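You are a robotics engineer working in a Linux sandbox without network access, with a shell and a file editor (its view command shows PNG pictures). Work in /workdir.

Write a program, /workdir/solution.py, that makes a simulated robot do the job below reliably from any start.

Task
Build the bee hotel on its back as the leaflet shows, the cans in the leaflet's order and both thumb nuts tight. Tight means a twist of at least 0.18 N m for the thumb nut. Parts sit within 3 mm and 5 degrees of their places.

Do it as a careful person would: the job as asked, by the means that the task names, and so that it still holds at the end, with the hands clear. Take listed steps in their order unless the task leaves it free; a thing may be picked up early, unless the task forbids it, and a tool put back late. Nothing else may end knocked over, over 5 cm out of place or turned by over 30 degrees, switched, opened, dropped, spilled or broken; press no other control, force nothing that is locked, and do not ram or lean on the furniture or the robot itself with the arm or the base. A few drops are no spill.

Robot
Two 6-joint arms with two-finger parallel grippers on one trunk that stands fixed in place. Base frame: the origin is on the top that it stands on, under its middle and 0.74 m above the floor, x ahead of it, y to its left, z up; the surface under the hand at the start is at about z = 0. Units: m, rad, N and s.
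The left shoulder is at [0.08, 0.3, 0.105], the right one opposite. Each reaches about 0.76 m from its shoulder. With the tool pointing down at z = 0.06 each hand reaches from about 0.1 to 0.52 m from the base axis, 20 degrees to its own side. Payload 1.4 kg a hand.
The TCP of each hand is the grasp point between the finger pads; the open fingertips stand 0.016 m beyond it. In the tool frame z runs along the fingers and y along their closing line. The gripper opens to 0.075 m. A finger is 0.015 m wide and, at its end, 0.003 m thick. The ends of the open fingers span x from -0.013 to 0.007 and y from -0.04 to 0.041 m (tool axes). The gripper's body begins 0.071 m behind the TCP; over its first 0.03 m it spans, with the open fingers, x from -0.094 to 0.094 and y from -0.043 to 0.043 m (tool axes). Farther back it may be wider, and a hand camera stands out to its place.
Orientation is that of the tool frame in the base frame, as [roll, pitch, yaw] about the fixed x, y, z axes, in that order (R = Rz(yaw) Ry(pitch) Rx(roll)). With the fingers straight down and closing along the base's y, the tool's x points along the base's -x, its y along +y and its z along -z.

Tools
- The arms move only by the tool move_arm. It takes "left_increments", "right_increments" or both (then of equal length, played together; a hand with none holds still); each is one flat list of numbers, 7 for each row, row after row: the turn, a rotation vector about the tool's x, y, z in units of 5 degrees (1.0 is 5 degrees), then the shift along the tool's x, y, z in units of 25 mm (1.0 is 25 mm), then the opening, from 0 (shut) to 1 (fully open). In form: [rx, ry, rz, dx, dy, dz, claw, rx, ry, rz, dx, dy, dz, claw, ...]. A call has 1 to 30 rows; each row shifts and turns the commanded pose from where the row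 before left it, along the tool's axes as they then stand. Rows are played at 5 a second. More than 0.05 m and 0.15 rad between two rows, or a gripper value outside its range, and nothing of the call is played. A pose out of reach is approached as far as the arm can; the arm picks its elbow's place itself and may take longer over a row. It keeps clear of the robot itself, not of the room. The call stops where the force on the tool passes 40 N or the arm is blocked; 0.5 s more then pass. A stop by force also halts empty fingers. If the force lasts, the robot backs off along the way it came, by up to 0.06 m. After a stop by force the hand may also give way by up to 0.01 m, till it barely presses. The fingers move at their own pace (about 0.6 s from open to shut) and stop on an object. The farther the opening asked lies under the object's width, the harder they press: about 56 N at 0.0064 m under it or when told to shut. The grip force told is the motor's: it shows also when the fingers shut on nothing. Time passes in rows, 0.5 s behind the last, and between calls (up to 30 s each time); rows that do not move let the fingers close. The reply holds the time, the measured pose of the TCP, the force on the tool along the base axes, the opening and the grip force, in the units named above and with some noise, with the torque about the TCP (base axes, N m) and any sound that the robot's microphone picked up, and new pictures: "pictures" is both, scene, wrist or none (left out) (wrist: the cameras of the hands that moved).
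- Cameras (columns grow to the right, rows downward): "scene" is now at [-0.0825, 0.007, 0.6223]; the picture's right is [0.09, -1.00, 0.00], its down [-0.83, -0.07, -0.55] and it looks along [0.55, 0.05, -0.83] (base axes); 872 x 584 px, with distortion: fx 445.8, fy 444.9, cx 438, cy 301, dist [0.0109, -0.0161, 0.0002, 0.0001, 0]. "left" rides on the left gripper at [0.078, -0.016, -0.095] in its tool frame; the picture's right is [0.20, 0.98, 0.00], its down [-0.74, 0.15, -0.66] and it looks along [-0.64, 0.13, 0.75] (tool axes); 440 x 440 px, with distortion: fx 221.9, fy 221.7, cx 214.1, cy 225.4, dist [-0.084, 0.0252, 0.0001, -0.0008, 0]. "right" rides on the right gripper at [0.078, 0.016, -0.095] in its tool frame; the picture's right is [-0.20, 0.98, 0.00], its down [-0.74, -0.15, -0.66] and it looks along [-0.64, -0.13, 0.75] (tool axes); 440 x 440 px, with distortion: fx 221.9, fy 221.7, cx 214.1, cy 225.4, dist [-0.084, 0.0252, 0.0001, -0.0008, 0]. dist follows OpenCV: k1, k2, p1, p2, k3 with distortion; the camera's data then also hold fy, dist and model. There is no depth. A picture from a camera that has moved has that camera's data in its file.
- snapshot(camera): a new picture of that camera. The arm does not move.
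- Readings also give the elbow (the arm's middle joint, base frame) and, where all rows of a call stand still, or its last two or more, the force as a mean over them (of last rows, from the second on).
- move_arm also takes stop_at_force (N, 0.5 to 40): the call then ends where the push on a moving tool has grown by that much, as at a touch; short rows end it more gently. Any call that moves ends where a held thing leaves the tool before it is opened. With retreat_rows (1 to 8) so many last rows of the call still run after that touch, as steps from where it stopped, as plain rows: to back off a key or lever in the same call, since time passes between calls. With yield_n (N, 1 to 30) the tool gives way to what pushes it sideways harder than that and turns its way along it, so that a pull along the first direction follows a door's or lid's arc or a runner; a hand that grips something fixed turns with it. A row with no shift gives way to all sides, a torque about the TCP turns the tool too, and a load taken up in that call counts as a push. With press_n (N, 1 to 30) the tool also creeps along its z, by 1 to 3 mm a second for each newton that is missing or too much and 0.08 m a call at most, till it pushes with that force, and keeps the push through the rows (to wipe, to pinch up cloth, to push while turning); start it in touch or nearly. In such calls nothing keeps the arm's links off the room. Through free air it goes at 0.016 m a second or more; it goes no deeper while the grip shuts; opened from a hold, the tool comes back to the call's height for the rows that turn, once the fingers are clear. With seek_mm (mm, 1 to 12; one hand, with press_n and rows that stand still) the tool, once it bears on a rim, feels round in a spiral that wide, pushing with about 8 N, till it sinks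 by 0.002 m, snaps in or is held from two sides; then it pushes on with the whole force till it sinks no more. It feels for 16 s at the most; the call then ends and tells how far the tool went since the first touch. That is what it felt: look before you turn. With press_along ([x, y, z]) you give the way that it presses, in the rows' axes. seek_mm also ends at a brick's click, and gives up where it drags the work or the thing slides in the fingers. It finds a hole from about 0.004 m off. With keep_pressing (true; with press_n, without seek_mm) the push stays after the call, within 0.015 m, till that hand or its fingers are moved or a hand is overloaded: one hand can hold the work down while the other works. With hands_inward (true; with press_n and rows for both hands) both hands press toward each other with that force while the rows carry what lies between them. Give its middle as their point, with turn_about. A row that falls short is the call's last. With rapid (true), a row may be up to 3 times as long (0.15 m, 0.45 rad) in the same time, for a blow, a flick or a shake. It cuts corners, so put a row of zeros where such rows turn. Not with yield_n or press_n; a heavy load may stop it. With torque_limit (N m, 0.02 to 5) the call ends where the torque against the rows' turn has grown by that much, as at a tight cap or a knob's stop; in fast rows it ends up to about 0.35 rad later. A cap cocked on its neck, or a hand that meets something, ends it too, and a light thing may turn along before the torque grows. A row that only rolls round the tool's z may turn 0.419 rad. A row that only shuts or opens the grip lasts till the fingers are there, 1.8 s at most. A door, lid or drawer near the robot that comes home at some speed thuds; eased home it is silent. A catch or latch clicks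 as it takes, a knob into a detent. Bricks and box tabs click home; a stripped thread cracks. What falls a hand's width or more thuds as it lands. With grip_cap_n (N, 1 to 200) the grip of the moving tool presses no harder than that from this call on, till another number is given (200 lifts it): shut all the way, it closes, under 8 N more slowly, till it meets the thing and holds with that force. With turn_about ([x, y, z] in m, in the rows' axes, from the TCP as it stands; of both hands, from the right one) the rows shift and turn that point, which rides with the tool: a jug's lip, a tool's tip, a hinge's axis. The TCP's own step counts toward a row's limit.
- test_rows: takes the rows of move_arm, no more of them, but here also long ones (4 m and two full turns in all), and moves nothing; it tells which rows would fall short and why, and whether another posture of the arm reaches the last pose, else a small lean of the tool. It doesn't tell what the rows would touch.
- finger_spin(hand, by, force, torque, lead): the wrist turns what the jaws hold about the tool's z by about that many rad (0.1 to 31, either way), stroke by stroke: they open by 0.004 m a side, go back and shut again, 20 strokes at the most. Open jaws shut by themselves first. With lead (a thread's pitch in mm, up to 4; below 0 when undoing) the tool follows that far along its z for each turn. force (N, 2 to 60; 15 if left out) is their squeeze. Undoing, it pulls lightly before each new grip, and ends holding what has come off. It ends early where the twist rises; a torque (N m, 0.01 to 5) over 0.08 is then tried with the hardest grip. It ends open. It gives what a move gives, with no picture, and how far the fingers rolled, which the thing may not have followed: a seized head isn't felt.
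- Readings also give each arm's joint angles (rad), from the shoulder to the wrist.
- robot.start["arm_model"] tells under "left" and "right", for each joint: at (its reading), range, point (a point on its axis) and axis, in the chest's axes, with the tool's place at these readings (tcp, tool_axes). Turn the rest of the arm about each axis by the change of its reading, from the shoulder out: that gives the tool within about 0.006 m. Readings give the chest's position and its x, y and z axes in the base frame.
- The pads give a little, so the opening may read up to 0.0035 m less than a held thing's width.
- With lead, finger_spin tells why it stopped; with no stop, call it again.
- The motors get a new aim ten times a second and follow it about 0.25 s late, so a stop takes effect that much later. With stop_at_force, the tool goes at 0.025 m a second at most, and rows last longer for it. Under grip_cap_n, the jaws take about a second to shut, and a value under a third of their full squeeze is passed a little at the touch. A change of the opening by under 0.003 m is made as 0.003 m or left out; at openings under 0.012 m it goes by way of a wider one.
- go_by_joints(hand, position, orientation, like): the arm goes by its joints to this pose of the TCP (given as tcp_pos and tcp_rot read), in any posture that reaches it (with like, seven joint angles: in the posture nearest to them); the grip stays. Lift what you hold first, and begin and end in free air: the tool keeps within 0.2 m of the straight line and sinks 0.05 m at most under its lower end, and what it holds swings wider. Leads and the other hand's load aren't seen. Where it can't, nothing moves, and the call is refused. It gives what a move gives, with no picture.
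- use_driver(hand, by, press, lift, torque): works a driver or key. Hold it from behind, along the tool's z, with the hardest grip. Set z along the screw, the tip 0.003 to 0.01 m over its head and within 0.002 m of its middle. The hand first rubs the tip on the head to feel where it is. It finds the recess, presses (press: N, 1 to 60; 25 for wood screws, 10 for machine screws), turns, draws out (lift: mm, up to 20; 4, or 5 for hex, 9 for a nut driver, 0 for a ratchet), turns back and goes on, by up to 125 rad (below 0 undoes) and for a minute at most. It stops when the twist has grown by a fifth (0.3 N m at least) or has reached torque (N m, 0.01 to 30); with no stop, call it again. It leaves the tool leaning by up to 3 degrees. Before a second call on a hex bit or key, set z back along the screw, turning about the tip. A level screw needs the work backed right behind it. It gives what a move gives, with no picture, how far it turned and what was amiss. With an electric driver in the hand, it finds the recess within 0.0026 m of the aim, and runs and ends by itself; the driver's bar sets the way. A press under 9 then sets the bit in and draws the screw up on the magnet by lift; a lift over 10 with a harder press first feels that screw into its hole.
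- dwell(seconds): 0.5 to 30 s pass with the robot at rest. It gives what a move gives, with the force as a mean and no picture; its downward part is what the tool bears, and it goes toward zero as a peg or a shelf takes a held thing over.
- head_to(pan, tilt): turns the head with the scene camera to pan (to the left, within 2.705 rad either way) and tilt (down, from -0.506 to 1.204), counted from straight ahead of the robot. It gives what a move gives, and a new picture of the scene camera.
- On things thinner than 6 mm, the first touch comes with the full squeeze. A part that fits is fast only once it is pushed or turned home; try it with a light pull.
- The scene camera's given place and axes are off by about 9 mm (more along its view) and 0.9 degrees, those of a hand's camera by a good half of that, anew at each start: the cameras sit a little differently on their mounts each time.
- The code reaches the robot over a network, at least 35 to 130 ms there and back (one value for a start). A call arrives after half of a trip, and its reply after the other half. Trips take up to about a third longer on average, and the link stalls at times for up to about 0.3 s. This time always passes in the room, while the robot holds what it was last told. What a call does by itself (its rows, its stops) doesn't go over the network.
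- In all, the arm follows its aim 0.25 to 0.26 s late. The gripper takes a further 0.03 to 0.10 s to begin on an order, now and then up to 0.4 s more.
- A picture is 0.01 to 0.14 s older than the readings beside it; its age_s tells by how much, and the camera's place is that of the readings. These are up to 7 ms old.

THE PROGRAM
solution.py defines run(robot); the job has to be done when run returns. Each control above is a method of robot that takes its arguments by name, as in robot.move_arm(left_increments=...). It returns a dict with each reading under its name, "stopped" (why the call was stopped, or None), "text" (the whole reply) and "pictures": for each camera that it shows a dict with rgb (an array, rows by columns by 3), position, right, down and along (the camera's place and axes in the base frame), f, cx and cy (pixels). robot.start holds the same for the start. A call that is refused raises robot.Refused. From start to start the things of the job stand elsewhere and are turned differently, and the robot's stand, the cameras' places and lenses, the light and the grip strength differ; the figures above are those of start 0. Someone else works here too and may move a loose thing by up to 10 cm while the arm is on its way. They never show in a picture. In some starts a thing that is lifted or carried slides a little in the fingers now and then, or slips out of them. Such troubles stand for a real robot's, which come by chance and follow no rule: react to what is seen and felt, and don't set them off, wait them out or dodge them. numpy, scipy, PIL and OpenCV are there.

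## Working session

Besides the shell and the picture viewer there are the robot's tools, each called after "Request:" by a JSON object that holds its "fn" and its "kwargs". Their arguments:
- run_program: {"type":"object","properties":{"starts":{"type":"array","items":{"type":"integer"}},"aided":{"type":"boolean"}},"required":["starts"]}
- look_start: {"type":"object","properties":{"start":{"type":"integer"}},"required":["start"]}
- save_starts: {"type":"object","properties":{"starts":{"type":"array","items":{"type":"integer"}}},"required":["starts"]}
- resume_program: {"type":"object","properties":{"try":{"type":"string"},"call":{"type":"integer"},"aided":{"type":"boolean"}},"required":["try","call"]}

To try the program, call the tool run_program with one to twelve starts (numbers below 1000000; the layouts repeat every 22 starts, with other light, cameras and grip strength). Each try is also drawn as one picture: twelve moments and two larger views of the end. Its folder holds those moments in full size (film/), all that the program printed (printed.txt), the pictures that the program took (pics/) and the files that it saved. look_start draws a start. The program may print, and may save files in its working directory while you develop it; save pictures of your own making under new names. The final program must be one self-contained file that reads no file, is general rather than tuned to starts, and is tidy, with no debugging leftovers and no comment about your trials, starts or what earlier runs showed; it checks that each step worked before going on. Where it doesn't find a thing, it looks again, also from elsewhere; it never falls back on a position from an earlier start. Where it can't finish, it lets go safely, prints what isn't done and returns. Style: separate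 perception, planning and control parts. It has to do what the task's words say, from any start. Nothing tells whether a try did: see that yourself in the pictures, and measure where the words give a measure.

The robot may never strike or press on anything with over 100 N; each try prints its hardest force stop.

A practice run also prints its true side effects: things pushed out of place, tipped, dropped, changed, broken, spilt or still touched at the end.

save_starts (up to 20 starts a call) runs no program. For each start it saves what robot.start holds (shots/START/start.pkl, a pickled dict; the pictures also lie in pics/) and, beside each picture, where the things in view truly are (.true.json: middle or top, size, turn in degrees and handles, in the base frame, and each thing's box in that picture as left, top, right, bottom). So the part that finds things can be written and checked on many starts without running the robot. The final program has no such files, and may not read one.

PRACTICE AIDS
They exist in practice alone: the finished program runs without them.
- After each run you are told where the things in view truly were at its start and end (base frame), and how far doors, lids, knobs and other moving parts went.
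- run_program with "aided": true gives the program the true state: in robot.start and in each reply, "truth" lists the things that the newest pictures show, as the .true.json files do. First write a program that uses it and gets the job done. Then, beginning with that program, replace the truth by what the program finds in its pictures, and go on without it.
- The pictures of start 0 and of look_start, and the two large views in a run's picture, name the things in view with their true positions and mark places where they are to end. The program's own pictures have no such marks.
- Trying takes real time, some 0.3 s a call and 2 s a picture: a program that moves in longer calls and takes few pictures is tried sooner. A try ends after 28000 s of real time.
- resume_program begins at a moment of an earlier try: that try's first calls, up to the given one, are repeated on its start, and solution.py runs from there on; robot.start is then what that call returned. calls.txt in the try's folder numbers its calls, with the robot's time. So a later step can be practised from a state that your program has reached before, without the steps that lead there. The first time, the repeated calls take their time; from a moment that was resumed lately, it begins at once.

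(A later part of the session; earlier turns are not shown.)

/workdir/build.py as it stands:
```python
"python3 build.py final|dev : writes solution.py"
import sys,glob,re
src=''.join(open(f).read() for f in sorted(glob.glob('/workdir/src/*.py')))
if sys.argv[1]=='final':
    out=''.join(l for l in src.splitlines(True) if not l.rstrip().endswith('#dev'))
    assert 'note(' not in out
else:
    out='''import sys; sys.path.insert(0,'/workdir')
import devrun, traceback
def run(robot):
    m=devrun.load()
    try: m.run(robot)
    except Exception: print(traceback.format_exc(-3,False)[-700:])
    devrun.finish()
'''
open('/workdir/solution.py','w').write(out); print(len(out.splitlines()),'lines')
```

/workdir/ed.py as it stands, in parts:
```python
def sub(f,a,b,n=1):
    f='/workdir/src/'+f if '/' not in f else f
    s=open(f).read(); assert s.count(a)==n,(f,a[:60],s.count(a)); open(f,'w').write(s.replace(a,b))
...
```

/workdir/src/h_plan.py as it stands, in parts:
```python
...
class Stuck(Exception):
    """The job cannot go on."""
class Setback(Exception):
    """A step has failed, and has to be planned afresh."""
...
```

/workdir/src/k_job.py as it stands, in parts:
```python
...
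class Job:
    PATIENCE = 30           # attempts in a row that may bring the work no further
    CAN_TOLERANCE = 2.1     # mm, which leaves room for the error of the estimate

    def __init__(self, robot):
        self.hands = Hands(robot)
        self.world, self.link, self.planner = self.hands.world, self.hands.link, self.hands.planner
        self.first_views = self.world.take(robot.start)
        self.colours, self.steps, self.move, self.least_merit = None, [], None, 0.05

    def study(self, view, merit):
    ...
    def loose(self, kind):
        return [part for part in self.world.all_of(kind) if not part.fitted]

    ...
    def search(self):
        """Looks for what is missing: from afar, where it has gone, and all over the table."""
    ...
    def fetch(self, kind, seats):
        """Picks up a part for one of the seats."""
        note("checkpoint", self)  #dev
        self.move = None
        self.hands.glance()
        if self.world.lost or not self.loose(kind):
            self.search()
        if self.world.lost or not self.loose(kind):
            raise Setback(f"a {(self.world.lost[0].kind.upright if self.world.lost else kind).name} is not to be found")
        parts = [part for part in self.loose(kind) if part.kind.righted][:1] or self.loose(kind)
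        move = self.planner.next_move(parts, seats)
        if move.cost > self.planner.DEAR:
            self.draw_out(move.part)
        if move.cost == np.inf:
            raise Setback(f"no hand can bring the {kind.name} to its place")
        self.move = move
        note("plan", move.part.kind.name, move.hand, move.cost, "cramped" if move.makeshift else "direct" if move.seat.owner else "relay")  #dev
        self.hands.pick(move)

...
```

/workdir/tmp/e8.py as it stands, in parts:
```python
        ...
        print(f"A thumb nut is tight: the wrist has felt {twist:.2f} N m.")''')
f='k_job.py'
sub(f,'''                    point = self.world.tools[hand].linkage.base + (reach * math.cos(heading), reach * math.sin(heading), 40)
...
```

View /workdir/tmp/m.png

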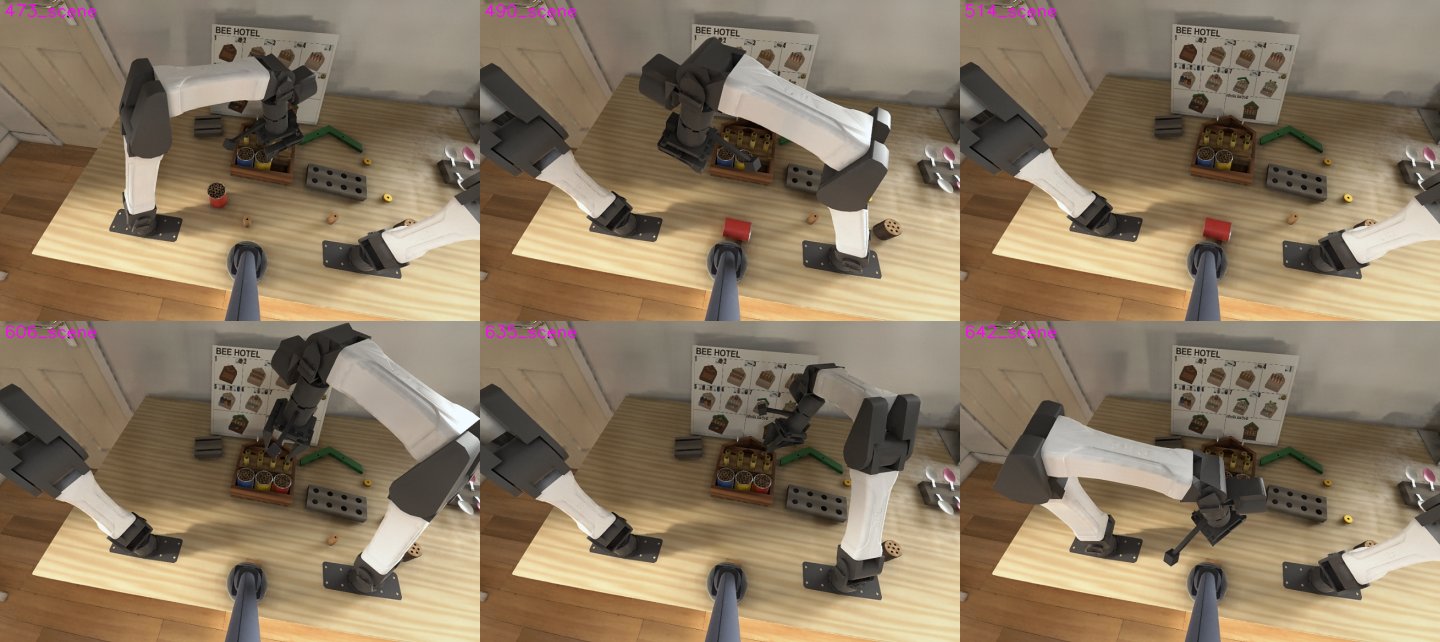

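View /workdir/tmp/m2.png

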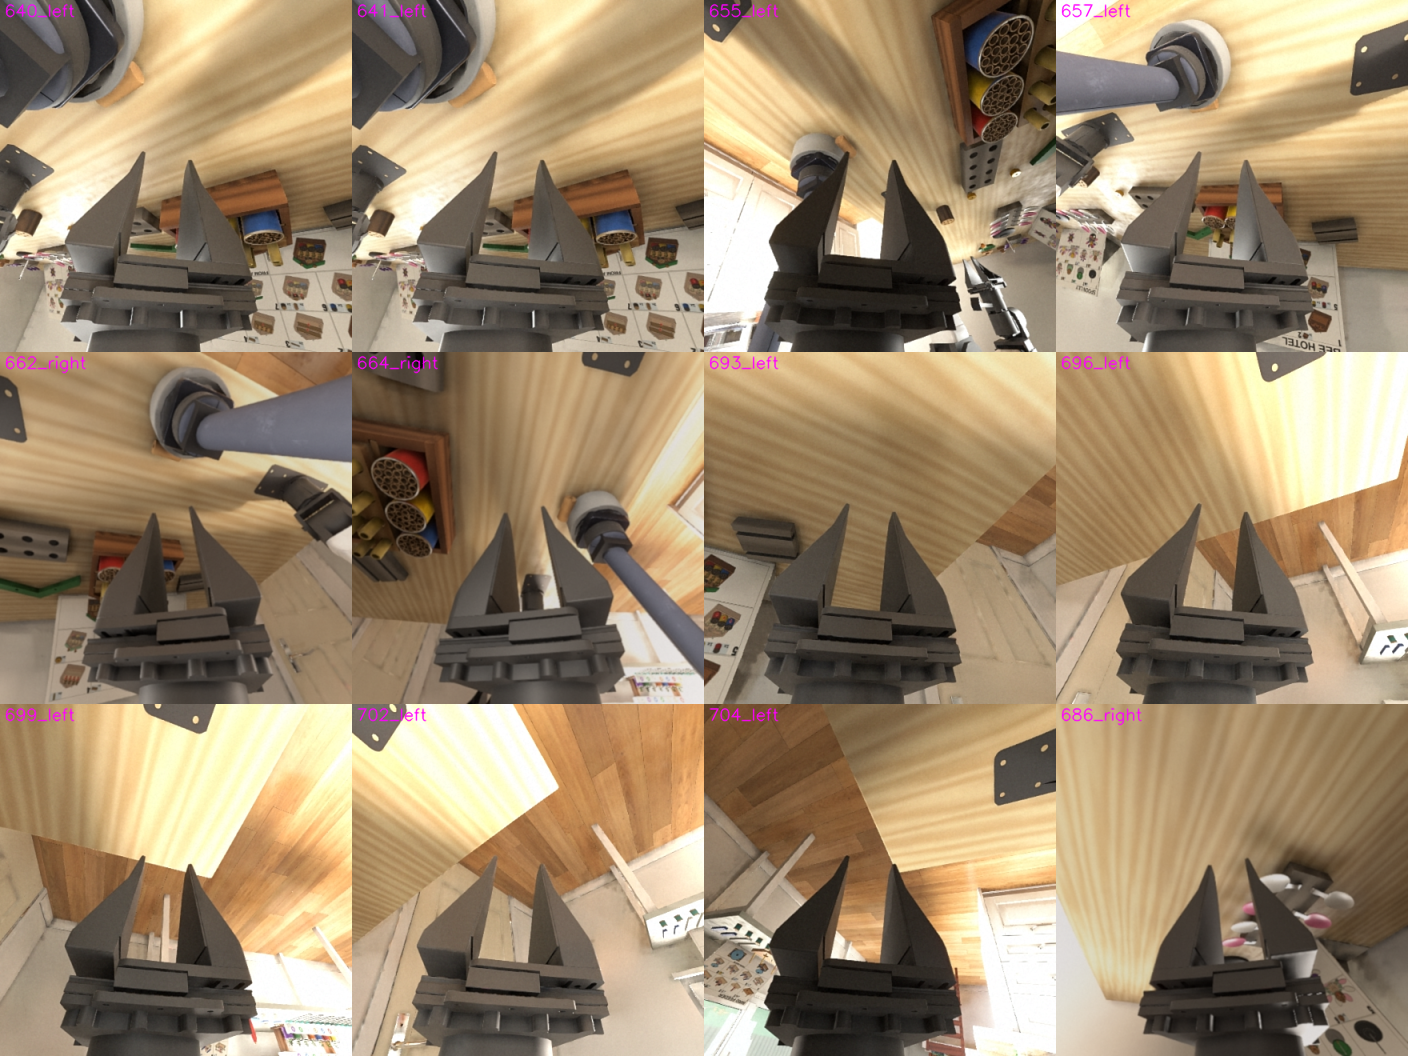

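```bash
cd /workdir && cat ed.py && cat > tmp/e10.py <<'EOF'
from ed import *
sub('k_job.py','''        if self.world.lost or not self.loose(kind):
            self.search()
        if self.world.lost or not self.loose(kind):
            raise Setback(f"a {(self.world.lost[0].kind.upright if self.world.lost else kind).name} is not to be found")
''','''        for _ in range(self.SEARCHES):
            if self.world.lost or not self.loose(kind):
                self.search()
        if self.world.lost or not self.loose(kind):
            raise Stuck(f"a {(self.world.lost[0].kind.upright if self.world.lost else kind).name} is not to be found")
''')
sub('k_job.py','''    CAN_TOLERANCE''','''    SEARCHES = 2            # of the whole table, before a part is given up
    CAN_TOLERANCE''')
EOF
PYTHONPATH=. python3 tmp/e10.py && python3 build.py dev && cat src/e_search.py && sed -n 1,321p src/b_things.py
```

```text
def sub(f,a,b,n=1):
    f='/workdir/src/'+f if '/' not in f else f
    s=open(f).read(); assert s.count(a)==n,(f,a[:60],s.count(a)); open(f,'w').write(s.replace(a,b))
def between(f,a,b,new):
    "replace from the start of a up to the start of b (None: the end)"
    f='/workdir/src/'+f if '/' not in f else f
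    s=open(f).read(); assert s.count(a)==1,(f,a,s.count(a)); i=s.index(a); j=len(s) if b is None else s.index(b,i+1); open(f,'w').write(s[:i]+new+s[j:])
7 lines


# ======================================================================================
# Perception: searching a picture for a thing by its colours
# ======================================================================================

class Search:
    """Looks for things in one view from a known pose. They count where they stand so far ahead of the blockers."""

    UNSEEN = 0.3    # what a hidden spot counts

    def __init__(self, view, camera, blockers, ahead=12):
        self.view, self.eye, self.to_camera, self.blockers = view, camera[:3, 3], inverse(camera), blockers
        self.depths = np.full(view.coarse_rays.shape[:2], 1e5, np.float32)
        for solid, pose, margin in blockers:
            self.draw(solid, pose, margin)
        self.depths -= ahead

    def draw(self, solid, pose, margin):
        """Enters the depth of a solid's front for each pixel that it covers."""
        corners = apply(pose, solid.corners + unit(solid.corners - solid.centre) * margin)
        if (corners[:, 2] > 5).all():
            mask, planes = np.zeros(self.depths.shape, np.uint8), solid.planes @ inverse(pose)
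            cv2.fillConvexPoly(mask, cv2.convexHull((self.view.project(corners) / 2).round().astype(np.int32)), 1)
            fronts, covered = planes[planes[:, 3] > 0], mask > 0
            depths = fronts[:, 3] / np.maximum(-self.view.coarse_rays[covered] @ fronts[:, :3].T, 1e-6)
            depths = np.minimum(depths.max(1, initial=0), corners[:, 2].max())
            self.depths[covered] = np.minimum(self.depths[covered], depths)

    def visible(self, points):
        """Pixels of points in the base frame, and whether each is in plain sight."""
        seen = apply(self.to_camera, points).astype(np.float32)
        pixels = self.view.project(seen)
        columns, rows = np.moveaxis(np.clip(pixels + 1, 0, self.view.size - 1).astype(int) // 2, -1, 0)
        return pixels, self.view.shows(seen, pixels) & (self.depths[rows, columns] > seen[..., 2])

    def table_tint(self):
        """The table's colour in this picture, if enough of it shows."""
        pixels, visible = self.visible(at_height(grid(100, 480, -400, 400, 10), 0))
        pixels = pixels[visible]
        tints = sample(self.view.tints, pixels[sample(self.view.image, pixels).max(-1) < 245])
        return np.median(tints, 0) if len(tints) > 60 else None

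    def colour_scores(self, shape, poses, limit=150):
        """For each pose in the base frame: how well the spots have their paints, and the surroundings not."""
        step = max(1, len(shape.spots) // limit)
        spots, normals, paints = shape.spots[::step], shape.normals[::step], shape.paints[::step]
        rotations = poses[:, :3, :3].transpose(0, 2, 1)
        points = spots @ rotations + poses[:, None, :3, 3]
        weights = np.clip(((normals @ rotations) * unit(self.eye - points)).sum(-1) - 0.15, 0, 0.5)
        pixels, visible = self.visible(points)
        logs, shares = 0, 1e-6
        for paint in set(paints):
            own = paints == paint
            values = np.where(visible[:, own], sample(self.view.likeness(paint), pixels[:, own]), self.UNSEEN)
            weight = weights[:, own].sum(1) + 1e-6
            logs += np.sqrt(weight) * np.log((values * weights[:, own]).sum(1) / weight + 0.03)
            shares += np.sqrt(weight)
        middle, bearings = pixels.mean(1, keepdims=True), circle(1, 8)
        halo = middle + (1.3 * ((pixels - middle) @ bearings.T).max(1) + 3)[..., None] * bearings
        return np.exp(logs / shares) * (1 - 0.6 * sample(self.view.likeness(shape.main_paint()), halo).mean(1))

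    def candidates(self, shape, rest, yaws, area, count):
        """The likeliest poses of a shape that lies as rest does, within an area and a range of yaws."""
        corners = apply(rest, shape.corners())
        radius, height = np.linalg.norm(corners[:, :2], axis=1).max(), corners[:, 2].mean()
        pitch = float(np.clip(radius / 7, 3.5, 14))
        yaw_pitch = 1.8 * pitch / radius if yaws[1] > yaws[0] else 0
        places = grid(*area, pitch)
        pixels, visible = self.visible(places @ np.eye(2, 3) + (*corners[:, :2].mean(0), height))
        density = sample(self.view.likeness(shape.main_paint()), pixels) * visible
        near, wide = (ndimage.uniform_filter(density, max(1, round(size * radius / pitch))) for size in (1, 3.5))
        order = np.argsort((0.7 * wide - near).ravel())[:600 if yaw_pitch else 3000]
        places = places.reshape(-1, 2)[order[near.ravel()[order] > 0.04]]
        trials = np.array([(*place, yaw) for place in places
                           for yaw in np.arange(yaws[0], yaws[1] + 1e-6, yaw_pitch or 1)])
        nudges = np.array(list(itertools.product((-1, 0, 1), (-1, 0, 1), (-1, 0, 1) if yaw_pitch else (0,))))
        best = []
        for level in range(4 if len(trials) else 0):
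            scores = np.concatenate([self.colour_scores(shape, level_poses(part) @ rest, 200 if level else 50)
                                     for part in np.array_split(trials, 1 + len(trials) // 2000)])
            best = []
            for index in np.argsort(-scores)[:400]:
                if len(best) < 2 * count and all(
                        np.linalg.norm(trials[index, :2] - other[:2]) > min(0.8 * radius, 30) or
                        abs(wrap(trials[index, 2] - other[2], max(yaws[1] - yaws[0], 3))) > 0.5 for _, other in best):
                    best.append((scores[index], trials[index]))
            trials = np.vstack([trial + nudges * (pitch, pitch, yaw_pitch) * 0.7 / 1.8 ** level for _, trial in best])
        return [(score, level_poses(trial) @ rest) for score, trial in best[:count]]


def propped_poses(searches, shape, relief, tilts, area, count):
    """By the colours in several views, the likeliest poses of a shape on other things; tilts limit pitch and roll."""
    dice, corners = np.random.default_rng(0), shape.corners()
    size, ends = np.ptp(corners, axis=0).max(), shape.rods[0][0] if shape.rods else corners
    points = skin(shape.solids, max(5.0, size / 12))
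    seeds = dice.uniform((*area[::2], 0), (*area[1::2], 130), (200000, 3))
    density = dice.random(len(seeds))
    for search in searches:
        pixels, visible = search.visible(seeds)
        density *= np.where(visible, sample(search.view.likeness(shape.main_paint()), pixels), search.UNSEEN) + 0.05

    def judge(trials):
        poses = level_poses(trials[:, :3])
        poses[:, :3, :3] = Rotation.from_euler("ZYX", trials[:, 2:]).as_matrix()
        poses, hangs = relief.rested(poses @ pose_of(None, -corners.mean(0)), points)
        colours = np.mean([search.colour_scores(shape, poses, 70) for search in searches], 0)
        return poses, colours * (0.55 + 0.45 * np.exp(-(hangs / 12) ** 2))

    places = np.tile(seeds[np.argsort(-density)[:1500], :2], (8, 1)) + dice.normal(size=(12000, 2)) * size / 10
    yaws = dice.uniform(-math.pi, math.pi, len(places))
    trials = np.c_[places, yaws, dice.uniform(-1, 1, (len(places), 2)) ** 3 * tilts]
    scatter = np.r_[size / 10, size / 10, 0.25, 0.25 * np.array(tilts)]
    for level in range(9):
        poses, scores = map(np.concatenate, zip(*map(judge, np.array_split(trials, 1 + len(trials) // 1500))))
        marks, best = np.sort(apply_each(poses, ends), 1), []
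        for index in np.argsort(-scores)[:1000]:
            if len(best) < 48 - 5 * level and (np.abs(marks[best] - marks[index]).max((1, 2)) > size / 6).all():
                best.append(index)
        jitter = dice.normal(size=(60, 1, 5)) * scatter * 0.72 ** level
        trials = np.vstack([trials[best], (trials[best] + jitter).reshape(-1, 5)])
        trials[:, 3:] = np.clip(trials[:, 3:], np.negative(tilts), tilts)
    return poses[best[:count]]


def joint_fit(searches, shape, pose):
    """Fits a shape to the edges in several views; gives a fit with their mean score, and the pose in the base frame."""
    pose, prior = (pose, spread(4, 4)) if is_propped(pose) else (flattened(pose), spread((0.2, 0.2, 4), (4, 4, 1)))
    for _ in range(2):
        doubt, fits = prior, []
        for search in searches:
            fit = best_fit(search.view, shape, search.to_camera @ pose, doubt + spread(0.4, 1.2), search.blockers, 16)
            if fit:
                fits.append(fit)
                pose = inverse(search.to_camera) @ fit.pose
                doubt = np.linalg.inv(np.linalg.inv(doubt) + 0.2 * fit.information)
    if not fits:
        return None, pose
    score = np.average([fit.score for fit in fits], weights=[fit.count for fit in fits])
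    return replace(fits[0], score=score), pose


# ======================================================================================
# The kit. A thing's origin is the middle of its foot; the frame's x points to the gable.
# ======================================================================================

FLOOR, POCKET, SHELF, WALL, STUD_TOP = 10.0, 26.3, 42.5, 56.0, 76.8     # heights in the frame
SLOTS = (-54.8, 11.2)
CORK_HOLES = ((33.9, 53.9), (33.9, -53.9))
LOG_HOLE = (45.8, 0.0)
STUDS = ((87.3, 45.0), (87.3, -45.0))
CAN_SPOTS = ((-86.8, 55.8), (-86.8, 0.0), (-86.8, -55.8))   # left to right, as the leaflet draws them
BLOCK_HOLES = [(x * 13.45, y * 21.0) for x in (1, -1) for y in (3, 1, -1, -3)]
RACK_HOLES = [(x * 21.0, y * 22.0, 6.0) for x in (1, -1) for y in (3, 1, -1, -3)]
STAND_SLOTS = [(-26.0, 0.0, 8.0), (26.0, 0.0, 8.0)]
ROOF_THICKNESS = 14.0
THREAD, THREAD_PITCH, THREAD_MOUTH = 5.7, 1.0, 1.9      # a nut's way down its stud, and how far it sinks before that
BLOCK_SPOT, BLOCK_HOLE_DEPTH = (-21.8, 0.0), 40.0
CAN_COLOURS = ("red", "yellow", "blue")
CAN_DRAWINGS = ((75, 138, 18, 52), (130, 185, 106, 142))    # where the leaflet shows the cans in their places
TURN_STEP = 15 * DEG


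def frame_shape():
    shape = Shape()
    outer = np.array([(-126.5, -97), (58.2, -97), (126, 0), (58.2, 97), (-126.5, 97)])
    inner = np.array([(-114.8, -84.8), (51.7, -84.8), (111.5, 0), (51.7, 84.8), (-114.8, 84.8)])
    for i in range(5):
        shape.add_slab([outer[i - 1], outer[i], inner[i], inner[i - 1]], 0, WALL, "cedar", 45)
    shape.add_slab(inner, 0, FLOOR, "cedar", 45)
    shape.add_slab(rectangle(16.5, 74, -70.3, 70.3), 0, SHELF, "cedar", 45)
    shape.add_walls(outer, 1.5, WALL)
    shape.add_path(inner[1:4], WALL)
    shape.add_path(inner[[4, 0]], WALL)
    shape.add_line((74, -45, SHELF), (74, 45, SHELF))
    for side in (-1, 1):
        cheeks = [slot + half for slot in SLOTS for half in (-4.35, 4.35)]
        notches = zip(np.repeat(cheeks, 2), side * np.array([84.8, 89.8, 89.8, 84.8] * 2))
        shape.add_path([(-114.8, side * 84.8), *notches, (51.7, side * 84.8)], WALL)
        for x in cheeks:
            shape.add_line((x, side * 84.8, FLOOR), (x, side * 84.8, WALL), 0.5)
        shape.add_line((16.5, side * 70.3, SHELF), (55, side * 70.3, SHELF))
    for centre, radius in zip((*CORK_HOLES, LOG_HOLE), (10.95, 10.95, 23.65)):
        shape.add_ring(centre, radius, SHELF)
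    for stud in STUDS:
        shape.add_rod(3.05, WALL, STUD_TOP, None, centre=stud, end_weights=(0, 1))
    return shape


def box_shape(depth, length, height, paint, **options):
    shape = Shape()
    shape.add_box(depth, length, height, paint, **options)
    return shape


def block_shape():
    shape = box_shape(56.2, 168, 62, "pine", foot=1.5)
    for hole in BLOCK_HOLES:
        shape.add_hole(hole, 8.47, 62)
    return shape


def cane_shape():
    shape = Shape()
    shape.add_rod(7.88, 1.2, 72, "bamboo", end_weights=(1, 0))
    shape.add_ring((0, 0), 7.4, 71.6)
    shape.add_ring((0, 0), 4.85, 72, 0.25, dark=1)
    return shape


def can_shape(colour):
    shape = Shape()
    shape.add_rod(26.2, 1.5, 72, colour, "reeds", end_weights=(0.6, 0))
    shape.add_ring((0, 0), 25.0, 72, dark=1)
    return shape


def cork_shape():
    shape = Shape()
    shape.add_rod(10.35, 2, 45, "cork")
    shape.add_hole((0, 0), 2.5, 45)
    return shape


def log_shape():
    shape = Shape()
    shape.add_rod(22.8, 3.5, 54, "bark", "pine")
    shape.add_hole((0, 0), 2.8, 54)
    return shape


def roof_shape():
    shape = Shape()
    outline = np.array([(52.1, 0), (-23.4, 107.8), (-55.2, 107.8), (20.3, 0), (-55.2, -107.8), (-23.4, -107.8)])
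    shape.add_slab(outline[:4], 0, ROOF_THICKNESS, "green")
    shape.add_slab(outline[[3, 4, 5, 0]], 0, ROOF_THICKNESS, "green")
    shape.add_walls(outline, 0, ROOF_THICKNESS, 0.6)
    for _, y in STUDS:
        shape.add_ring((0, y), 3.3, ROOF_THICKNESS, dark=1)
    return shape


def nut_shape(rim=12.1):
    """From the side its flat top stands out, and from above the wider knurl."""
    shape = Shape()
    shape.from_above = nut_shape(12.8) if rim < 12.8 else None
    shape.add_rod(12.95, 3.5, 14, "brass", end_weights=(0.6, 0))
    shape.add_rod(8, 0, 3.5, None, end_weights=(0.6, 0))
    shape.add_ring((0, 0), rim, 14)
    shape.add_hole((0, 0), 3.0, 14)
    return shape


def fallen_nut_shape():
    """With the edges that show from the side and from below."""
    shape = Shape()
    shape.add_rod(12.95, 5.2, 13.6, "brass")
    shape.add_rod(8, 0, 5.2, None, end_weights=(0.3, 0))
    shape.add_ring((0, 0), 2.8, 0, dark=-1)
    shape.add_hole((0, 0), 3.0, 13.6)
    shape.add_spots(np.vstack([at_height(circle(6, 5), 0), at_height(circle(10, 5), 5.2)]), -UP, "brass")
    shape.add_spots(at_height(circle(1, 3), 0), -UP, "hole")
    return shape


def on_leaflet(places):
    """Points of the leaning A3 sheet, given as (to the left of its middle, up from its foot)."""
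    places = np.asarray(places, float)
    return places[..., :1] * (0, 1, 0) + places[..., 1:] * (math.sin(30 * DEG), 0, math.cos(30 * DEG)) + 2 * UP


def leaflet_shape():
    shape, facing = Shape(), (-math.cos(30 * DEG), 0, math.sin(30 * DEG))
    sheet = on_leaflet(rectangle(-210, 210, 0, 298))
    shape.solids.append(Solid(np.vstack([sheet, sheet * (1, 1, 0) + (5, 0, 0)])))
    outlines = [rectangle(-210, 210, 0, 298)[[0, 1, 2, 3, 0]],
                [(134, 62), (139, 35), (139, 26), (87, 12), (66, 53)], [(-73, 53), (-73, 10), (-124, 10), (-124, 53)],
                [(-71, 58), (-99, 79), (-127, 58)]]
    steps = [(y, z) for y in (151, 50, -50, -151) for z in (219, 131)]
    outlines += [np.add(step, [(16, 21), (32, -10), (32, -20), (-14, -31), (-29, 1)]) for step in steps]
    for corners in map(on_leaflet, outlines):
        for start, end in zip(corners, corners[1:]):
            shape.add_line(start, end)
    for centre in [*steps, (102, 47), (-99, 40)]:
        shape.add_spots(on_leaflet(np.add(centre, [(-16, 8), (20, -15), (-8, -20), (2, 15)])), facing, "print")
        shape.add_spots(on_leaflet(np.add(centre, [(-42, 0), (41, 12), (25, -31), (-35, -22)])), facing, "paper")
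    margins = [(y, 286) for y in range(-190, 40, 40)] + [(185, 30), (0, 30), (-185, 30)]
    shape.add_spots(on_leaflet(margins), facing, "paper")
    shape.add_spots(on_leaflet([(118, 78), (90, 83), (69, 65), (-78, 61), (-99, 74), (-120, 61)]), facing, "green")
    return shape


@dataclass(eq=False)
class Kind:
    name: str
    shape: Shape
    period: float = 0.0         # the turn after which it looks the same; 0 for a round thing
    count: int = 1
    least: tuple = (0.5, 0.55)  # the colour score and the edge score at which it counts as found
    contents: tuple = ()        # (kind, place) of what stands in it at first
    width: float = 0.0          # between the fingers
    depth: float = 0.0          # how far the fingertips reach below its top
    mass: float = 0.0           # kg
    lead_in: float = 2.0        # how far off sideways it still finds its seat
    holds: tuple = ((0.0, 0.0, 0.0),)   # where to grip it: x, y and the heading along the fingers' faces
    roomy: bool = False         # whether its seat leaves it room to stand off its place
    twist: float = 0.0          # how far it is turned in its seat before it is let go
    righted: "Kind" = None      # what a fallen part becomes by a quarter turn towards standing
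    quarter: np.ndarray = None  # the axes of that kind in its own

    @property
    def upright(self):
        return self.righted.upright if self.righted else self

    @property
    def standing(self):
        """The axes of the upright kind in its own."""
        return self.quarter @ self.righted.standing if self.righted else np.eye(4)

    @property
    def height(self):
        return self.shape.corners()[:, 2].max()

    @property
    def foot(self):
        """The corners of its foot; just the middle for a round thing."""
        corners = self.shape.corners()
        return corners[corners[:, 2] < 0.1] if self.period else np.zeros((1, 3))

    def turns(self):
        """The turns about its axis that leave it the same."""
        return level_poses([(0, 0, yaw) for yaw in np.arange(0, 2 * math.pi - 1e-6, self.period or TURN_STEP)])


def tipped(kind, name, yaw, period, depth, holds, shape=None):
    """The form of a fallen part from which a quarter turn about its y axis leads to a kind, turned by yaw."""
    rotation = turn([0, 90 * DEG, 0]) @ turn([0, 0, yaw])
    corners = kind.shape.corners() @ rotation.T
    low, high = corners.min(0), corners.max(0)
    quarter = pose_of(rotation, -(low + high) / 2 * (1, 1, 0) - low[2] * UP)
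    shape, holds = Shape().with_contents([(shape or kind.shape, quarter)]), itertools.product(holds, [0], (0, math.pi))
    return replace(kind, name=f"{kind.upright.name} {name}", shape=shape, period=period, width=high[1] - low[1],
                   depth=depth, holds=tuple(holds), twist=0.0, righted=kind, quarter=quarter)


def with_underside(kind, paint):
    shape = kind.shape.with_contents([])
    shape.add_spots(at_height(np.vstack([circle(0.39 * kind.width, 10), circle(1, 3)]), 0), -UP, paint)
    return shape


def fallen_rod(kind, shape=None):
    """A round part on its side and, given a shape that tells its ends apart, on its head."""
    radius, end = kind.width / 2, kind.height / 2 - min(0.3 * kind.height, 12)
    period, depth = math.pi * (2 if shape else 1), radius + min(radius - 1.5, 11)
    lying = tipped(kind, "on its side", 0, period, depth, (end, 0, -end), shape)
    return (lying, tipped(lying, "on its head", 0, 0, max(kind.depth, 12.5), [0])) if shape else (lying,)


def fallen_box(kind, period, depth):
    """A long part on its end, and on the side that it can only leave by way of that."""
    end = tipped(kind, "on its end", 90 * DEG, period, 70, [kind.height / 2 - 10])
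    return end, tipped(end, "on its side", 90 * DEG, period, depth, (10, 35, -35))


DIVIDER = Kind("divider", box_shape(8.1, 177.6, 45, "pine", foot=0.7), math.pi, 2, (0.4, 0.5),
               width=8.1, depth=11.5, mass=0.035, lead_in=1.0, holds=((0, -16, 90 * DEG),))
BLOCK = Kind("block", block_shape(), math.pi, 1, (0.5, 0.66),
             width=56.2, depth=14, mass=0.25, holds=((0, 0, 90 * DEG),))
CANE = Kind("cane", cane_shape(), 0, 8, width=15.7, depth=15, mass=0.008, lead_in=1.6)
CANS = {colour: Kind(f"{colour} can", can_shape(colour), 0, 1, (0.45, 0.58),
                     width=52.4, depth=20, mass=0.06, roomy=True) for colour in CAN_COLOURS}
CORK = Kind("cork", cork_shape(), 0, 2, (0.65, 0.55), width=20.7, depth=11, mass=0.004)
LOG = Kind("log", log_shape(), 0, 1, (0.55, 0.6), width=45.6, depth=18, mass=0.05)
ROOF = Kind("roof", roof_shape(), 2 * math.pi, 1, (0.42, 0.6), width=26.0, depth=11.5, mass=0.05, lead_in=1.0,
            holds=tuple((36.2 - 0.7 * y, side * y, side * -55 * DEG + back)
                        for y in (24, 70) for side in (-1, 1) for back in (0, math.pi)))
NUT = Kind("thumb nut", nut_shape(), 0, 2, (0.6, 0.6), width=25.9, depth=10.5, mass=0.03, lead_in=0.8, twist=30 * DEG)
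FRAME = Kind("frame", frame_shape(), 2 * math.pi, 1, (0.5, 0.6))
LEAFLET = Kind("leaflet", leaflet_shape(), 2 * math.pi, 1, (0.4, 0.45))
RACK = Kind("rack", box_shape(80, 180, 26, "grey"), math.pi, 1, (0.45, 0.55),
            tuple((CANE, hole) for hole in RACK_HOLES))
STAND = Kind("stand", box_shape(90, 100, 22, "grey", pitch=12), math.pi, 1, (0.33, 0.48),
             tuple((DIVIDER, slot) for slot in STAND_SLOTS))
ON_THE_TABLE = (FRAME, LEAFLET, RACK, BLOCK, STAND, ROOF, *CANS.values(), LOG, NUT, CORK)
FALLEN = {DIVIDER: fallen_box(DIVIDER, math.pi, 7), BLOCK: fallen_box(BLOCK, 2 * math.pi, 20), ROOF: (),
          CANE: fallen_rod(CANE), LOG: fallen_rod(LOG), CORK: fallen_rod(CORK, with_underside(CORK, "cork")),
          NUT: fallen_rod(NUT, fallen_nut_shape()),
          **{can: fallen_rod(can, with_underside(can, colour)) for colour, can in CANS.items()}}


# ======================================================================================
# The robot's body. The gripper is given in the tool's axes, x towards its camera.
# ======================================================================================

HANDS = ("left", "right")
FINGERTIP = 16.0
FULL_OPENING, FULL_GRIP = 75.0, 200
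FIXTURES = [Solid.prism(circle(56, 12), 0, 45),
            Solid(np.vstack([at_height(circle(32, 12), 45), at_height(circle(32, 12, (-125, 0)), 400)])),
            *(Solid.prism(rectangle(24, 96, y - 102, y + 102), 0, 6) for y in (-300, 300)),
            *(Solid.prism(circle(50, 12, (60, y)), 0, 140) for y in (-300, 300))]
# Hulls round the plates on which the arms stand.
ARM_FEET = [Solid([*at_height(rectangle(24, 96, y - 102, y + 102), 0), *at_height(circle(36, 12, (60, y)), 70)])
            for y in (-300, 300)]
# Capsules that the robot keeps its hands out of: two ends and a radius.
BODY_ZONES = [((44, 0, 0), (-172, 0, 500), 39), ((0, 0, 28), (0, 0, 30), 71),
              *(((61, y, 0), (61, y, 139), 60) for y in (-300, 300)),
              *(((65, y - 80, 41), (65, y + 80, 41), 51) for y in (-300, 300))]


def other_hand(hand):
    return HANDS[1 - HANDS.index(hand)]


@functools.lru_cache(maxsize=None)
def gripper_solids(opening):
    """Two tips, two finger roots, the rail, the motor and the camera."""
    def finger(side, sections):
        return Solid([(x, side * (opening / 2 + y), z) for z, back, thickness in sections
                      for x, y in ((7.5, 0), (7.5, thickness), (back, 0), (back, thickness / 2))])

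    tips = [finger(side, [(FINGERTIP, -5, 2.8), (-13.5, -30, 7.6)]) for side in (-1, 1)]
    roots = [finger(side, [(-13.5, -30, 7.6), (-52, -64, 25), (-71, -70, 25)]) for side in (-1, 1)]
    camera = ((58, -75), (94, -85), (100, -118), (-10, -135), (-10, -100))
    return (*tips, *roots, Solid.prism(rectangle(-108, 5, -50, 50), -101, -69),
            Solid.prism(circle(36, 8, (-44, 0)), -200, -100), Solid([(x, y, z) for y in (-40, 40) for x, z in camera]))


def guard_points(hand, opening):
    """The points of a gripper that must not enter a zone round the robot's body."""
    flank = ((-5, opening / 2 + 12, -7), (-43, opening / 2 + 26, -48), (-79, 50, -70), (-5, 50, -60))
    across = [(x, side * y, z) for x, y, z in flank for side in (-1, 0, 1)]
    return np.array([*across, (-22, 0, -206), (80, -18 if hand == "left" else 18, -118)], float)


def finger_shape(hand, opening):
    """The edges by which a hand's camera sees its own fingers."""
    shape, near = Shape(), -1 if hand == "left" else 1
    for side, outer, inner in (
            (near, [(6.6, 2.8, 14), (6.7, 7.6, -13.4), (6.7, 25.2, -55.6), (6.4, 25.3, -63.8)], (-0.6, 2.5)),
            (-near, [(6.6, 3.0, 14), (7.1, 7.4, -13.7), (6.7, 23.1, -50.3), (5.3, 24.7, -63.3)], (-0.3, 2.5))):
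        for path in (outer, [(-6.0, inner[0], 12), (-52.8, inner[1], -40)]):
            corners = (np.array(path) + (0, opening / 2, 0)) * (1, side, 1)
            for start, end in zip(corners, corners[1:]):
                shape.add_line(start, end)
    return shape


def arm_solids(linkage):
    """Hulls round the links at their home pose, each with the number of the joint that carries it."""
    def hull(*balls):
        ball = np.vstack([at_height(circle(1, 8), 0), *(at_height(circle(0.65, 4), z) for z in (0.9, -0.9))])
        return Solid(np.vstack([centre + radius * ball for centre, radius in balls]))

    foot, shoulder, elbow, knuckle, yaw, _ = linkage.pivots
    back = unit(np.cross(knuckle - elbow, linkage.axes[2]))
    return [(0, hull((foot - 35 * UP, 48), (foot, 48), (shoulder, 48))), (1, hull((shoulder, 40), (elbow, 44))),
            (2, hull((elbow, 52), (elbow + 60 * back + 0.25 * (knuckle - elbow), 52))),
            (2, hull((elbow + 60 * back + 0.25 * (knuckle - elbow), 44), (knuckle + 25 * back, 50))),
            (3, hull((knuckle, 44), (yaw, 38)))]
```

Request:
{"fn": "run_program", "kwargs": {"starts": [100,101,104,105,106,107]}}

```text
start 100: the program ran to its end; ended at 1242 s after 927 calls; force stops 0; side effects: none; picture: runs/053_start100/film.png
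truly, at the start (base frame, m): bee hotel frame middle [0.349, 0.09, 0.039], turned -90.0 degrees; divider board middle [0.423, 0.355, 0.031], turned -95.0 degrees; divider board middle [0.474, 0.35, 0.031], turned -95.0 degrees; cane block middle [0.335, 0.336, 0.031], turned -84.0 degrees; bamboo cane middle [0.258, -0.059, 0.042], turned -87.0 degrees; bamboo cane middle [0.3, -0.057, 0.042], turned -87.0 degrees; bamboo cane middle [0.261, -0.103, 0.042], turned -87.0 degrees; bamboo cane middle [0.303, -0.101, 0.042], turned -87.0 degrees; bamboo cane middle [0.263, -0.147, 0.042], turned -87.0 degrees; bamboo cane middle [0.305, -0.145, 0.042], turned -87.0 degrees; bamboo cane middle [0.265, -0.191, 0.042], turned -87.0 degrees; bamboo cane middle [0.307, -0.189, 0.042], turned -87.0 degrees; nesting can middle [0.132, 0.046, 0.036], turned -75.0 degrees; nesting can middle [0.361, 0.482, 0.036], turned -21.0 degrees; nesting can middle [0.133, 0.203, 0.036], turned 13.0 degrees; drilled log middle [0.187, -0.14, 0.027], turned 22.0 degrees
truly, at the end (base frame, m): bee hotel frame middle [0.348, 0.091, 0.039], turned -89.0 degrees; divider board middle [0.36, 0.092, 0.033], turned 91.0 degrees; divider board middle [0.294, 0.091, 0.033], turned 91.0 degrees; cane block middle [0.326, 0.091, 0.041], turned -89.0 degrees; bamboo cane middle [0.338, 0.112, 0.068], turned -59.0 degrees; bamboo cane middle [0.339, 0.071, 0.068], turned -74.0 degrees; bamboo cane middle [0.311, 0.113, 0.068], turned -89.0 degrees; bamboo cane middle [0.312, 0.154, 0.068], turned -61.0 degrees; bamboo cane middle [0.339, 0.154, 0.068], turned -44.0 degrees; bamboo cane middle [0.313, 0.028, 0.068], turned -90.0 degrees; bamboo cane middle [0.312, 0.07, 0.068], turned -30.0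 degrees; bamboo cane middle [0.34, 0.029, 0.068], turned -59.0 degrees; nesting can middle [0.261, 0.146, 0.046], turned -164.0 degrees; nesting can middle [0.261, 0.09, 0.046], turned 115.0 degrees; nesting can middle [0.262, 0.037, 0.046], turned -106.0 degrees; drilled log middle [0.394, 0.091, 0.053], turned 113.0 degrees
The leaflet's cans, from left to right: blue, yellow, red.
A thumb nut is tight: the wrist has felt 0.45 N m.
A thumb nut is tight: the wrist has felt 0.55 N m.
The bee hotel is built, and both thumb nuts are tight.
calls 927 clock 1241.8 real 1319 cpu 74

start 101: the program ran to its end; ended at 1493 s after 1106 calls; force stops 0; side effects: none; picture: runs/053_start101/film.png
truly, at the start (base frame, m): bee hotel frame middle [0.381, -0.013, 0.039], turned -92.0 degrees; divider board middle [0.431, 0.205, 0.031], turned -76.0 degrees; divider board middle [0.481, 0.217, 0.031], turned -76.0 degrees; cane block middle [0.322, 0.198, 0.031], turned -93.0 degrees; bamboo cane middle [0.271, -0.178, 0.042], turned -97.0 degrees; bamboo cane middle [0.312, -0.184, 0.042], turned -97.0 degrees; bamboo cane middle [0.265, -0.222, 0.042], turned -97.0 degrees; bamboo cane middle [0.307, -0.227, 0.042], turned -97.0 degrees; bamboo cane middle [0.26, -0.266, 0.042], turned -97.0 degrees; bamboo cane middle [0.302, -0.271, 0.042], turned -97.0 degrees; bamboo cane middle [0.255, -0.31, 0.042], turned -97.0 degrees; bamboo cane middle [0.296, -0.315, 0.042], turned -97.0 degrees; nesting can middle [0.127, 0.208, 0.036], turned -143.0 degrees; nesting can middle [0.194, 0.324, 0.036], turned 142.0 degrees; nesting can middle [0.166, 0.11, 0.036], turned 18.0 degrees; drilled log middle [0.15, -0.424, 0.027], turned 88.0 degrees
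truly, at the end (base frame, m): bee hotel frame middle [0.381, -0.013, 0.039], turned -93.0 degrees; divider board middle [0.393, -0.014, 0.033], turned -93.0 degrees; divider board middle [0.327, -0.01, 0.033], turned -93.0 degrees; cane block middle [0.359, -0.011, 0.041], turned -93.0 degrees; bamboo cane middle [0.342, -0.074, 0.068], turned -123.0 degrees; bamboo cane middle [0.374, 0.01, 0.068], turned -81.0 degrees; bamboo cane middle [0.348, 0.052, 0.068], turned -93.0 degrees; bamboo cane middle [0.345, -0.031, 0.068], turned -93.0 degrees; bamboo cane middle [0.346, 0.009, 0.068], turned -78.0 degrees; bamboo cane middle [0.375, 0.05, 0.068], turned -62.0 degrees; bamboo cane middle [0.371, -0.033, 0.068], turned -18.0 degrees; bamboo cane middle [0.369, -0.075, 0.068], turned -48.0 degrees; nesting can middle [0.298, 0.046, 0.046], turned 79.0 degrees; nesting can middle [0.295, -0.009, 0.046], turned 19.0 degrees; nesting can middle [0.292, -0.066, 0.046], turned 60.0 degrees; drilled log middle [0.428, -0.016, 0.053], turned 173.0 degrees
The leaflet's cans, from left to right: blue, yellow, red.
Trying again: the log has moved.
A thumb nut is tight: the wrist has felt 0.46 N m.
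A thumb nut is tight: the wrist has felt 0.51 N m.
The bee hotel is built, and both thumb nuts are tight.
calls 1106 clock 1493.2 real 1540 cpu 131

start 104: the program ran to its end; ended at 1278 s after 951 calls; force stops 0; side effects: none; picture: runs/053_start104/film.png
truly, at the start (base frame, m): bee hotel frame middle [0.375, 0.16, 0.039], turned -90.0 degrees; divider board middle [0.442, 0.43, 0.031], turned -88.0 degrees; divider board middle [0.494, 0.432, 0.031], turned -88.0 degrees; cane block middle [0.312, 0.351, 0.031], turned -26.0 degrees; bamboo cane middle [0.304, 0.018, 0.042], turned -99.0 degrees; bamboo cane middle [0.346, 0.011, 0.042], turned -99.0 degrees; bamboo cane middle [0.297, -0.026, 0.042], turned -99.0 degrees; bamboo cane middle [0.339, -0.032, 0.042], turned -99.0 degrees; bamboo cane middle [0.291, -0.069, 0.042], turned -99.0 degrees; bamboo cane middle [0.332, -0.076, 0.042], turned -99.0 degrees; bamboo cane middle [0.284, -0.112, 0.042], turned -99.0 degrees; bamboo cane middle [0.325, -0.119, 0.042], turned -99.0 degrees; nesting can middle [0.159, 0.212, 0.036], turned 86.0 degrees; nesting can middle [0.211, 0.529, 0.036], turned 147.0 degrees; drilled log middle [0.137, 0.116, 0.027], turned 178.0 degrees; drilled cork middle [0.275, -0.27, 0.023], turned 174.0 degrees
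truly, at the end (base frame, m): bee hotel frame middle [0.375, 0.16, 0.039], turned -90.0 degrees; divider board middle [0.321, 0.16, 0.033], turned 90.0 degrees; divider board middle [0.387, 0.159, 0.033], turned 90.0 degrees; cane block middle [0.353, 0.16, 0.041], turned -90.0 degrees; bamboo cane middle [0.367, 0.224, 0.068], turned -59.0 degrees; bamboo cane middle [0.34, 0.224, 0.068], turned -75.0 degrees; bamboo cane middle [0.34, 0.182, 0.068], turned -60.0 degrees; bamboo cane middle [0.367, 0.139, 0.068], turned -76.0 degrees; bamboo cane middle [0.366, 0.097, 0.068], turned -76.0 degrees; bamboo cane middle [0.367, 0.181, 0.068], turned -60.0 degrees; bamboo cane middle [0.339, 0.14, 0.068], turned -76.0 degrees; bamboo cane middle [0.339, 0.097, 0.068], turned -60.0 degrees; nesting can middle [0.289, 0.216, 0.046], turned -35.0 degrees; nesting can middle [0.289, 0.159, 0.046], turned 153.0 degrees; nesting can middle [0.289, 0.103, 0.046], turned -93.0 degrees; drilled log middle [0.421, 0.16, 0.053], turned -138.0 degrees
The leaflet's cans, from left to right: blue, yellow, red.
A thumb nut is tight: the wrist has felt 0.52 N m.
A thumb nut is tight: the wrist has felt 0.49 N m.
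The bee hotel is built, and both thumb nuts are tight.
calls 951 clock 1277.8 real 1335 cpu 76

start 105: the program ran to its end; ended at 1342 s after 961 calls; force stops 1, the hardest at 40 N; side effects: none; picture: runs/053_start105/film.png
truly, at the start (base frame, m): bee hotel frame middle [0.386, 0.108, 0.039], turned -89.0 degrees; divider board middle [0.446, 0.361, 0.031], turned -91.0 degrees; divider board middle [0.498, 0.36, 0.031], turned -91.0 degrees; cane block middle [0.369, 0.327, 0.031], turned -98.0 degrees; bamboo cane middle [0.259, -0.059, 0.042], turned -90.0 degrees; bamboo cane middle [0.301, -0.059, 0.042], turned -90.0 degrees; bamboo cane middle [0.259, -0.103, 0.042], turned -90.0 degrees; bamboo cane middle [0.301, -0.103, 0.042], turned -90.0 degrees; bamboo cane middle [0.259, -0.147, 0.042], turned -90.0 degrees; bamboo cane middle [0.301, -0.147, 0.042], turned -90.0 degrees; bamboo cane middle [0.259, -0.191, 0.042], turned -90.0 degrees; bamboo cane middle [0.301, -0.191, 0.042], turned -90.0 degrees; nesting can middle [0.163, 0.172, 0.036], turned -144.0 degrees; nesting can middle [0.192, 0.299, 0.036], turned -15.0 degrees; nesting can middle [0.375, 0.497, 0.036], turned -129.0 degrees; drilled log middle [0.372, -0.093, 0.027], turned -96.0 degrees
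truly, at the end (base frame, m): bee hotel frame middle [0.387, 0.11, 0.039], turned -90.0 degrees; divider board middle [0.399, 0.11, 0.033], turned 90.0 degrees; divider board middle [0.332, 0.109, 0.033], turned -90.0 degrees; cane block middle [0.365, 0.109, 0.041], turned 90.0 degrees; bamboo cane middle [0.378, 0.172, 0.068], turned -66.0 degrees; bamboo cane middle [0.351, 0.088, 0.068], turned -60.0 degrees; bamboo cane middle [0.378, 0.089, 0.068], turned -32.0 degrees; bamboo cane middle [0.351, 0.172, 0.068], turned -53.0 degrees; bamboo cane middle [0.351, 0.131, 0.068], turned -63.0 degrees; bamboo cane middle [0.378, 0.13, 0.068], turned -62.0 degrees; bamboo cane middle [0.378, 0.046, 0.068], turned -73.0 degrees; bamboo cane middle [0.351, 0.046, 0.068], turned -91.0 degrees; nesting can middle [0.3, 0.164, 0.046], turned 115.0 degrees; nesting can middle [0.3, 0.108, 0.046], turned 180.0 degrees; nesting can middle [0.302, 0.054, 0.046], turned 4.0 degrees; drilled log middle [0.433, 0.109, 0.053], turned -64.0 degrees
The leaflet's cans, from left to right: blue, yellow, red.
Trying again: the red can has moved.
Trying again: the left hand was stopped: stopped in row 20 (left hand): the force on the tool passed its limit at 40 N (the readings are from after the stop); the commanded pose is now the measured one.
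A thumb nut is tight: the wrist has felt 0.48 N m.
A thumb nut is tight: the wrist has felt 0.49 N m.
The bee hotel is built, and both thumb nuts are tight.
calls 961 clock 1341.7 real 1425 cpu 74

start 106: the program ran to its end; ended at 1334 s after 965 calls; force stops 0; side effects: none; picture: runs/053_start106/film.png
truly, at the start (base frame, m): bee hotel frame middle [0.357, -0.186, 0.039], turned -87.0 degrees; divider board middle [0.368, 0.075, 0.031], turned -96.0 degrees; divider board middle [0.419, 0.069, 0.031], turned -96.0 degrees; cane block middle [0.283, 0.037, 0.031], turned -96.0 degrees; bamboo cane middle [0.239, -0.357, 0.042], turned -86.0 degrees; bamboo cane middle [0.281, -0.354, 0.042], turned -86.0 degrees; bamboo cane middle [0.242, -0.401, 0.042], turned -86.0 degrees; bamboo cane middle [0.283, -0.398, 0.042], turned -86.0 degrees; bamboo cane middle [0.244, -0.445, 0.042], turned -86.0 degrees; bamboo cane middle [0.286, -0.442, 0.042], turned -86.0 degrees; bamboo cane middle [0.247, -0.489, 0.042], turned -86.0 degrees; bamboo cane middle [0.289, -0.486, 0.042], turned -86.0 degrees; nesting can middle [0.176, 0.077, 0.036], turned 40.0 degrees; nesting can middle [0.194, 0.183, 0.036], turned -167.0 degrees; nesting can middle [0.143, -0.086, 0.036], turned -6.0 degrees; drilled log middle [0.44, -0.616, 0.027], turned 63.0 degrees
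truly, at the end (base frame, m): bee hotel frame middle [0.356, -0.186, 0.039], turned -88.0 degrees; divider board middle [0.301, -0.187, 0.033], turned -88.0 degrees; cane block middle [0.335, -0.186, 0.041], turned -88.0 degrees; bamboo cane middle [0.351, -0.248, 0.068], turned -73.0 degrees; bamboo cane middle [0.319, -0.125, 0.068], turned -58.0 degrees; bamboo cane middle [0.345, -0.123, 0.068], turned -28.0 degrees; bamboo cane middle [0.32, -0.166, 0.068], turned -28.0 degrees; bamboo cane middle [0.324, -0.251, 0.068], turned -28.0 degrees; bamboo cane middle [0.321, -0.209, 0.068], turned -43.0 degrees; bamboo cane middle [0.347, -0.165, 0.068], turned -13.0 degrees; bamboo cane middle [0.35, -0.207, 0.068], turned -28.0 degrees; nesting can middle [0.268, -0.133, 0.046], turned 177.0 degrees; nesting can middle [0.269, -0.189, 0.046], turned 165.0 degrees; nesting can middle [0.273, -0.245, 0.046], turned 131.0 degrees; drilled log middle [0.403, -0.184, 0.053], turned 111.0 degrees; drilled cork middle [0.387, -0.131, 0.049], turned -44.0 degrees
The leaflet's cans, from left to right: blue, yellow, red.
Trying again: the roof has slipped out.
Trying again: the roof has slipped out.
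A thumb nut is tight: the wrist has felt 0.52 N m.
A thumb nut is tight: the wrist has felt 0.47 N m.
The bee hotel is built, and both thumb nuts are tight.
calls 965 clock 1333.7 real 1389 cpu 93

start 107: the program ran to its end; ended at 1771 s after 1244 calls; force stops 0; side effects: none; picture: runs/053_start107/film.png
truly, at the start (base frame, m): bee hotel frame middle [0.375, 0.095, 0.039], turned -86.0 degrees; divider board middle [0.443, 0.356, 0.031], turned -90.0 degrees; divider board middle [0.495, 0.356, 0.031], turned -90.0 degrees; cane block middle [0.372, 0.399, 0.031], turned 95.0 degrees; bamboo cane middle [0.252, -0.088, 0.042], turned -85.0 degrees; bamboo cane middle [0.294, -0.084, 0.042], turned -85.0 degrees; bamboo cane middle [0.256, -0.132, 0.042], turned -85.0 degrees; bamboo cane middle [0.298, -0.128, 0.042], turned -85.0 degrees; bamboo cane middle [0.26, -0.175, 0.042], turned -85.0 degrees; bamboo cane middle [0.302, -0.172, 0.042], turned -85.0 degrees; bamboo cane middle [0.264, -0.219, 0.042], turned -85.0 degrees; bamboo cane middle [0.306, -0.215, 0.042], turned -85.0 degrees; nesting can middle [0.302, 0.574, 0.036], turned 138.0 degrees; nesting can middle [0.148, 0.402, 0.036], turned 168.0 degrees; nesting can middle [0.189, 0.178, 0.036], turned -130.0 degrees; drilled log middle [0.23, -0.388, 0.027], turned 51.0 degrees
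truly, at the end (base frame, m): bee hotel frame middle [0.374, 0.096, 0.039], turned -86.0 degrees; divider board middle [0.319, 0.093, 0.033], turned 94.0 degrees; divider board middle [0.385, 0.098, 0.033], turned -86.0 degrees; cane block middle [0.353, 0.095, 0.041], turned -86.0 degrees; bamboo cane middle [0.337, 0.116, 0.068], turned -11.0 degrees; bamboo cane middle [0.364, 0.117, 0.068], turned -56.0 degrees; bamboo cane middle [0.335, 0.157, 0.068], turned -40.0 degrees; bamboo cane middle [0.362, 0.159, 0.068], turned -56.0 degrees; bamboo cane middle [0.341, 0.074, 0.068], turned -85.0 degrees; bamboo cane middle [0.344, 0.031, 0.068], turned -70.0 degrees; bamboo cane middle [0.371, 0.033, 0.068], turned -71.0 degrees; bamboo cane middle [0.368, 0.076, 0.068], turned -55.0 degrees; nesting can middle [0.284, 0.144, 0.046], turned 82.0 degrees; nesting can middle [0.288, 0.088, 0.046], turned -23.0 degrees; nesting can middle [0.293, 0.034, 0.046], turned -81.0 degrees; drilled log middle [0.42, 0.1, 0.053], turned -154.0 degrees
The leaflet's cans, from left to right: blue, yellow, red.
Trying again: the stand has moved.
Trying again: the block does not go in.
Trying again: the block does not go in.
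Trying again: the block does not go in with this grip.
Trying again: the cork has moved.
A thumb nut is tight: the wrist has felt 0.56 N m.
A thumb nut is tight: the wrist has felt 0.49 N m.
The bee hotel is built, and both thumb nuts are tight.
calls 1244 clock 1770.7 real 1759 cpu 147
```

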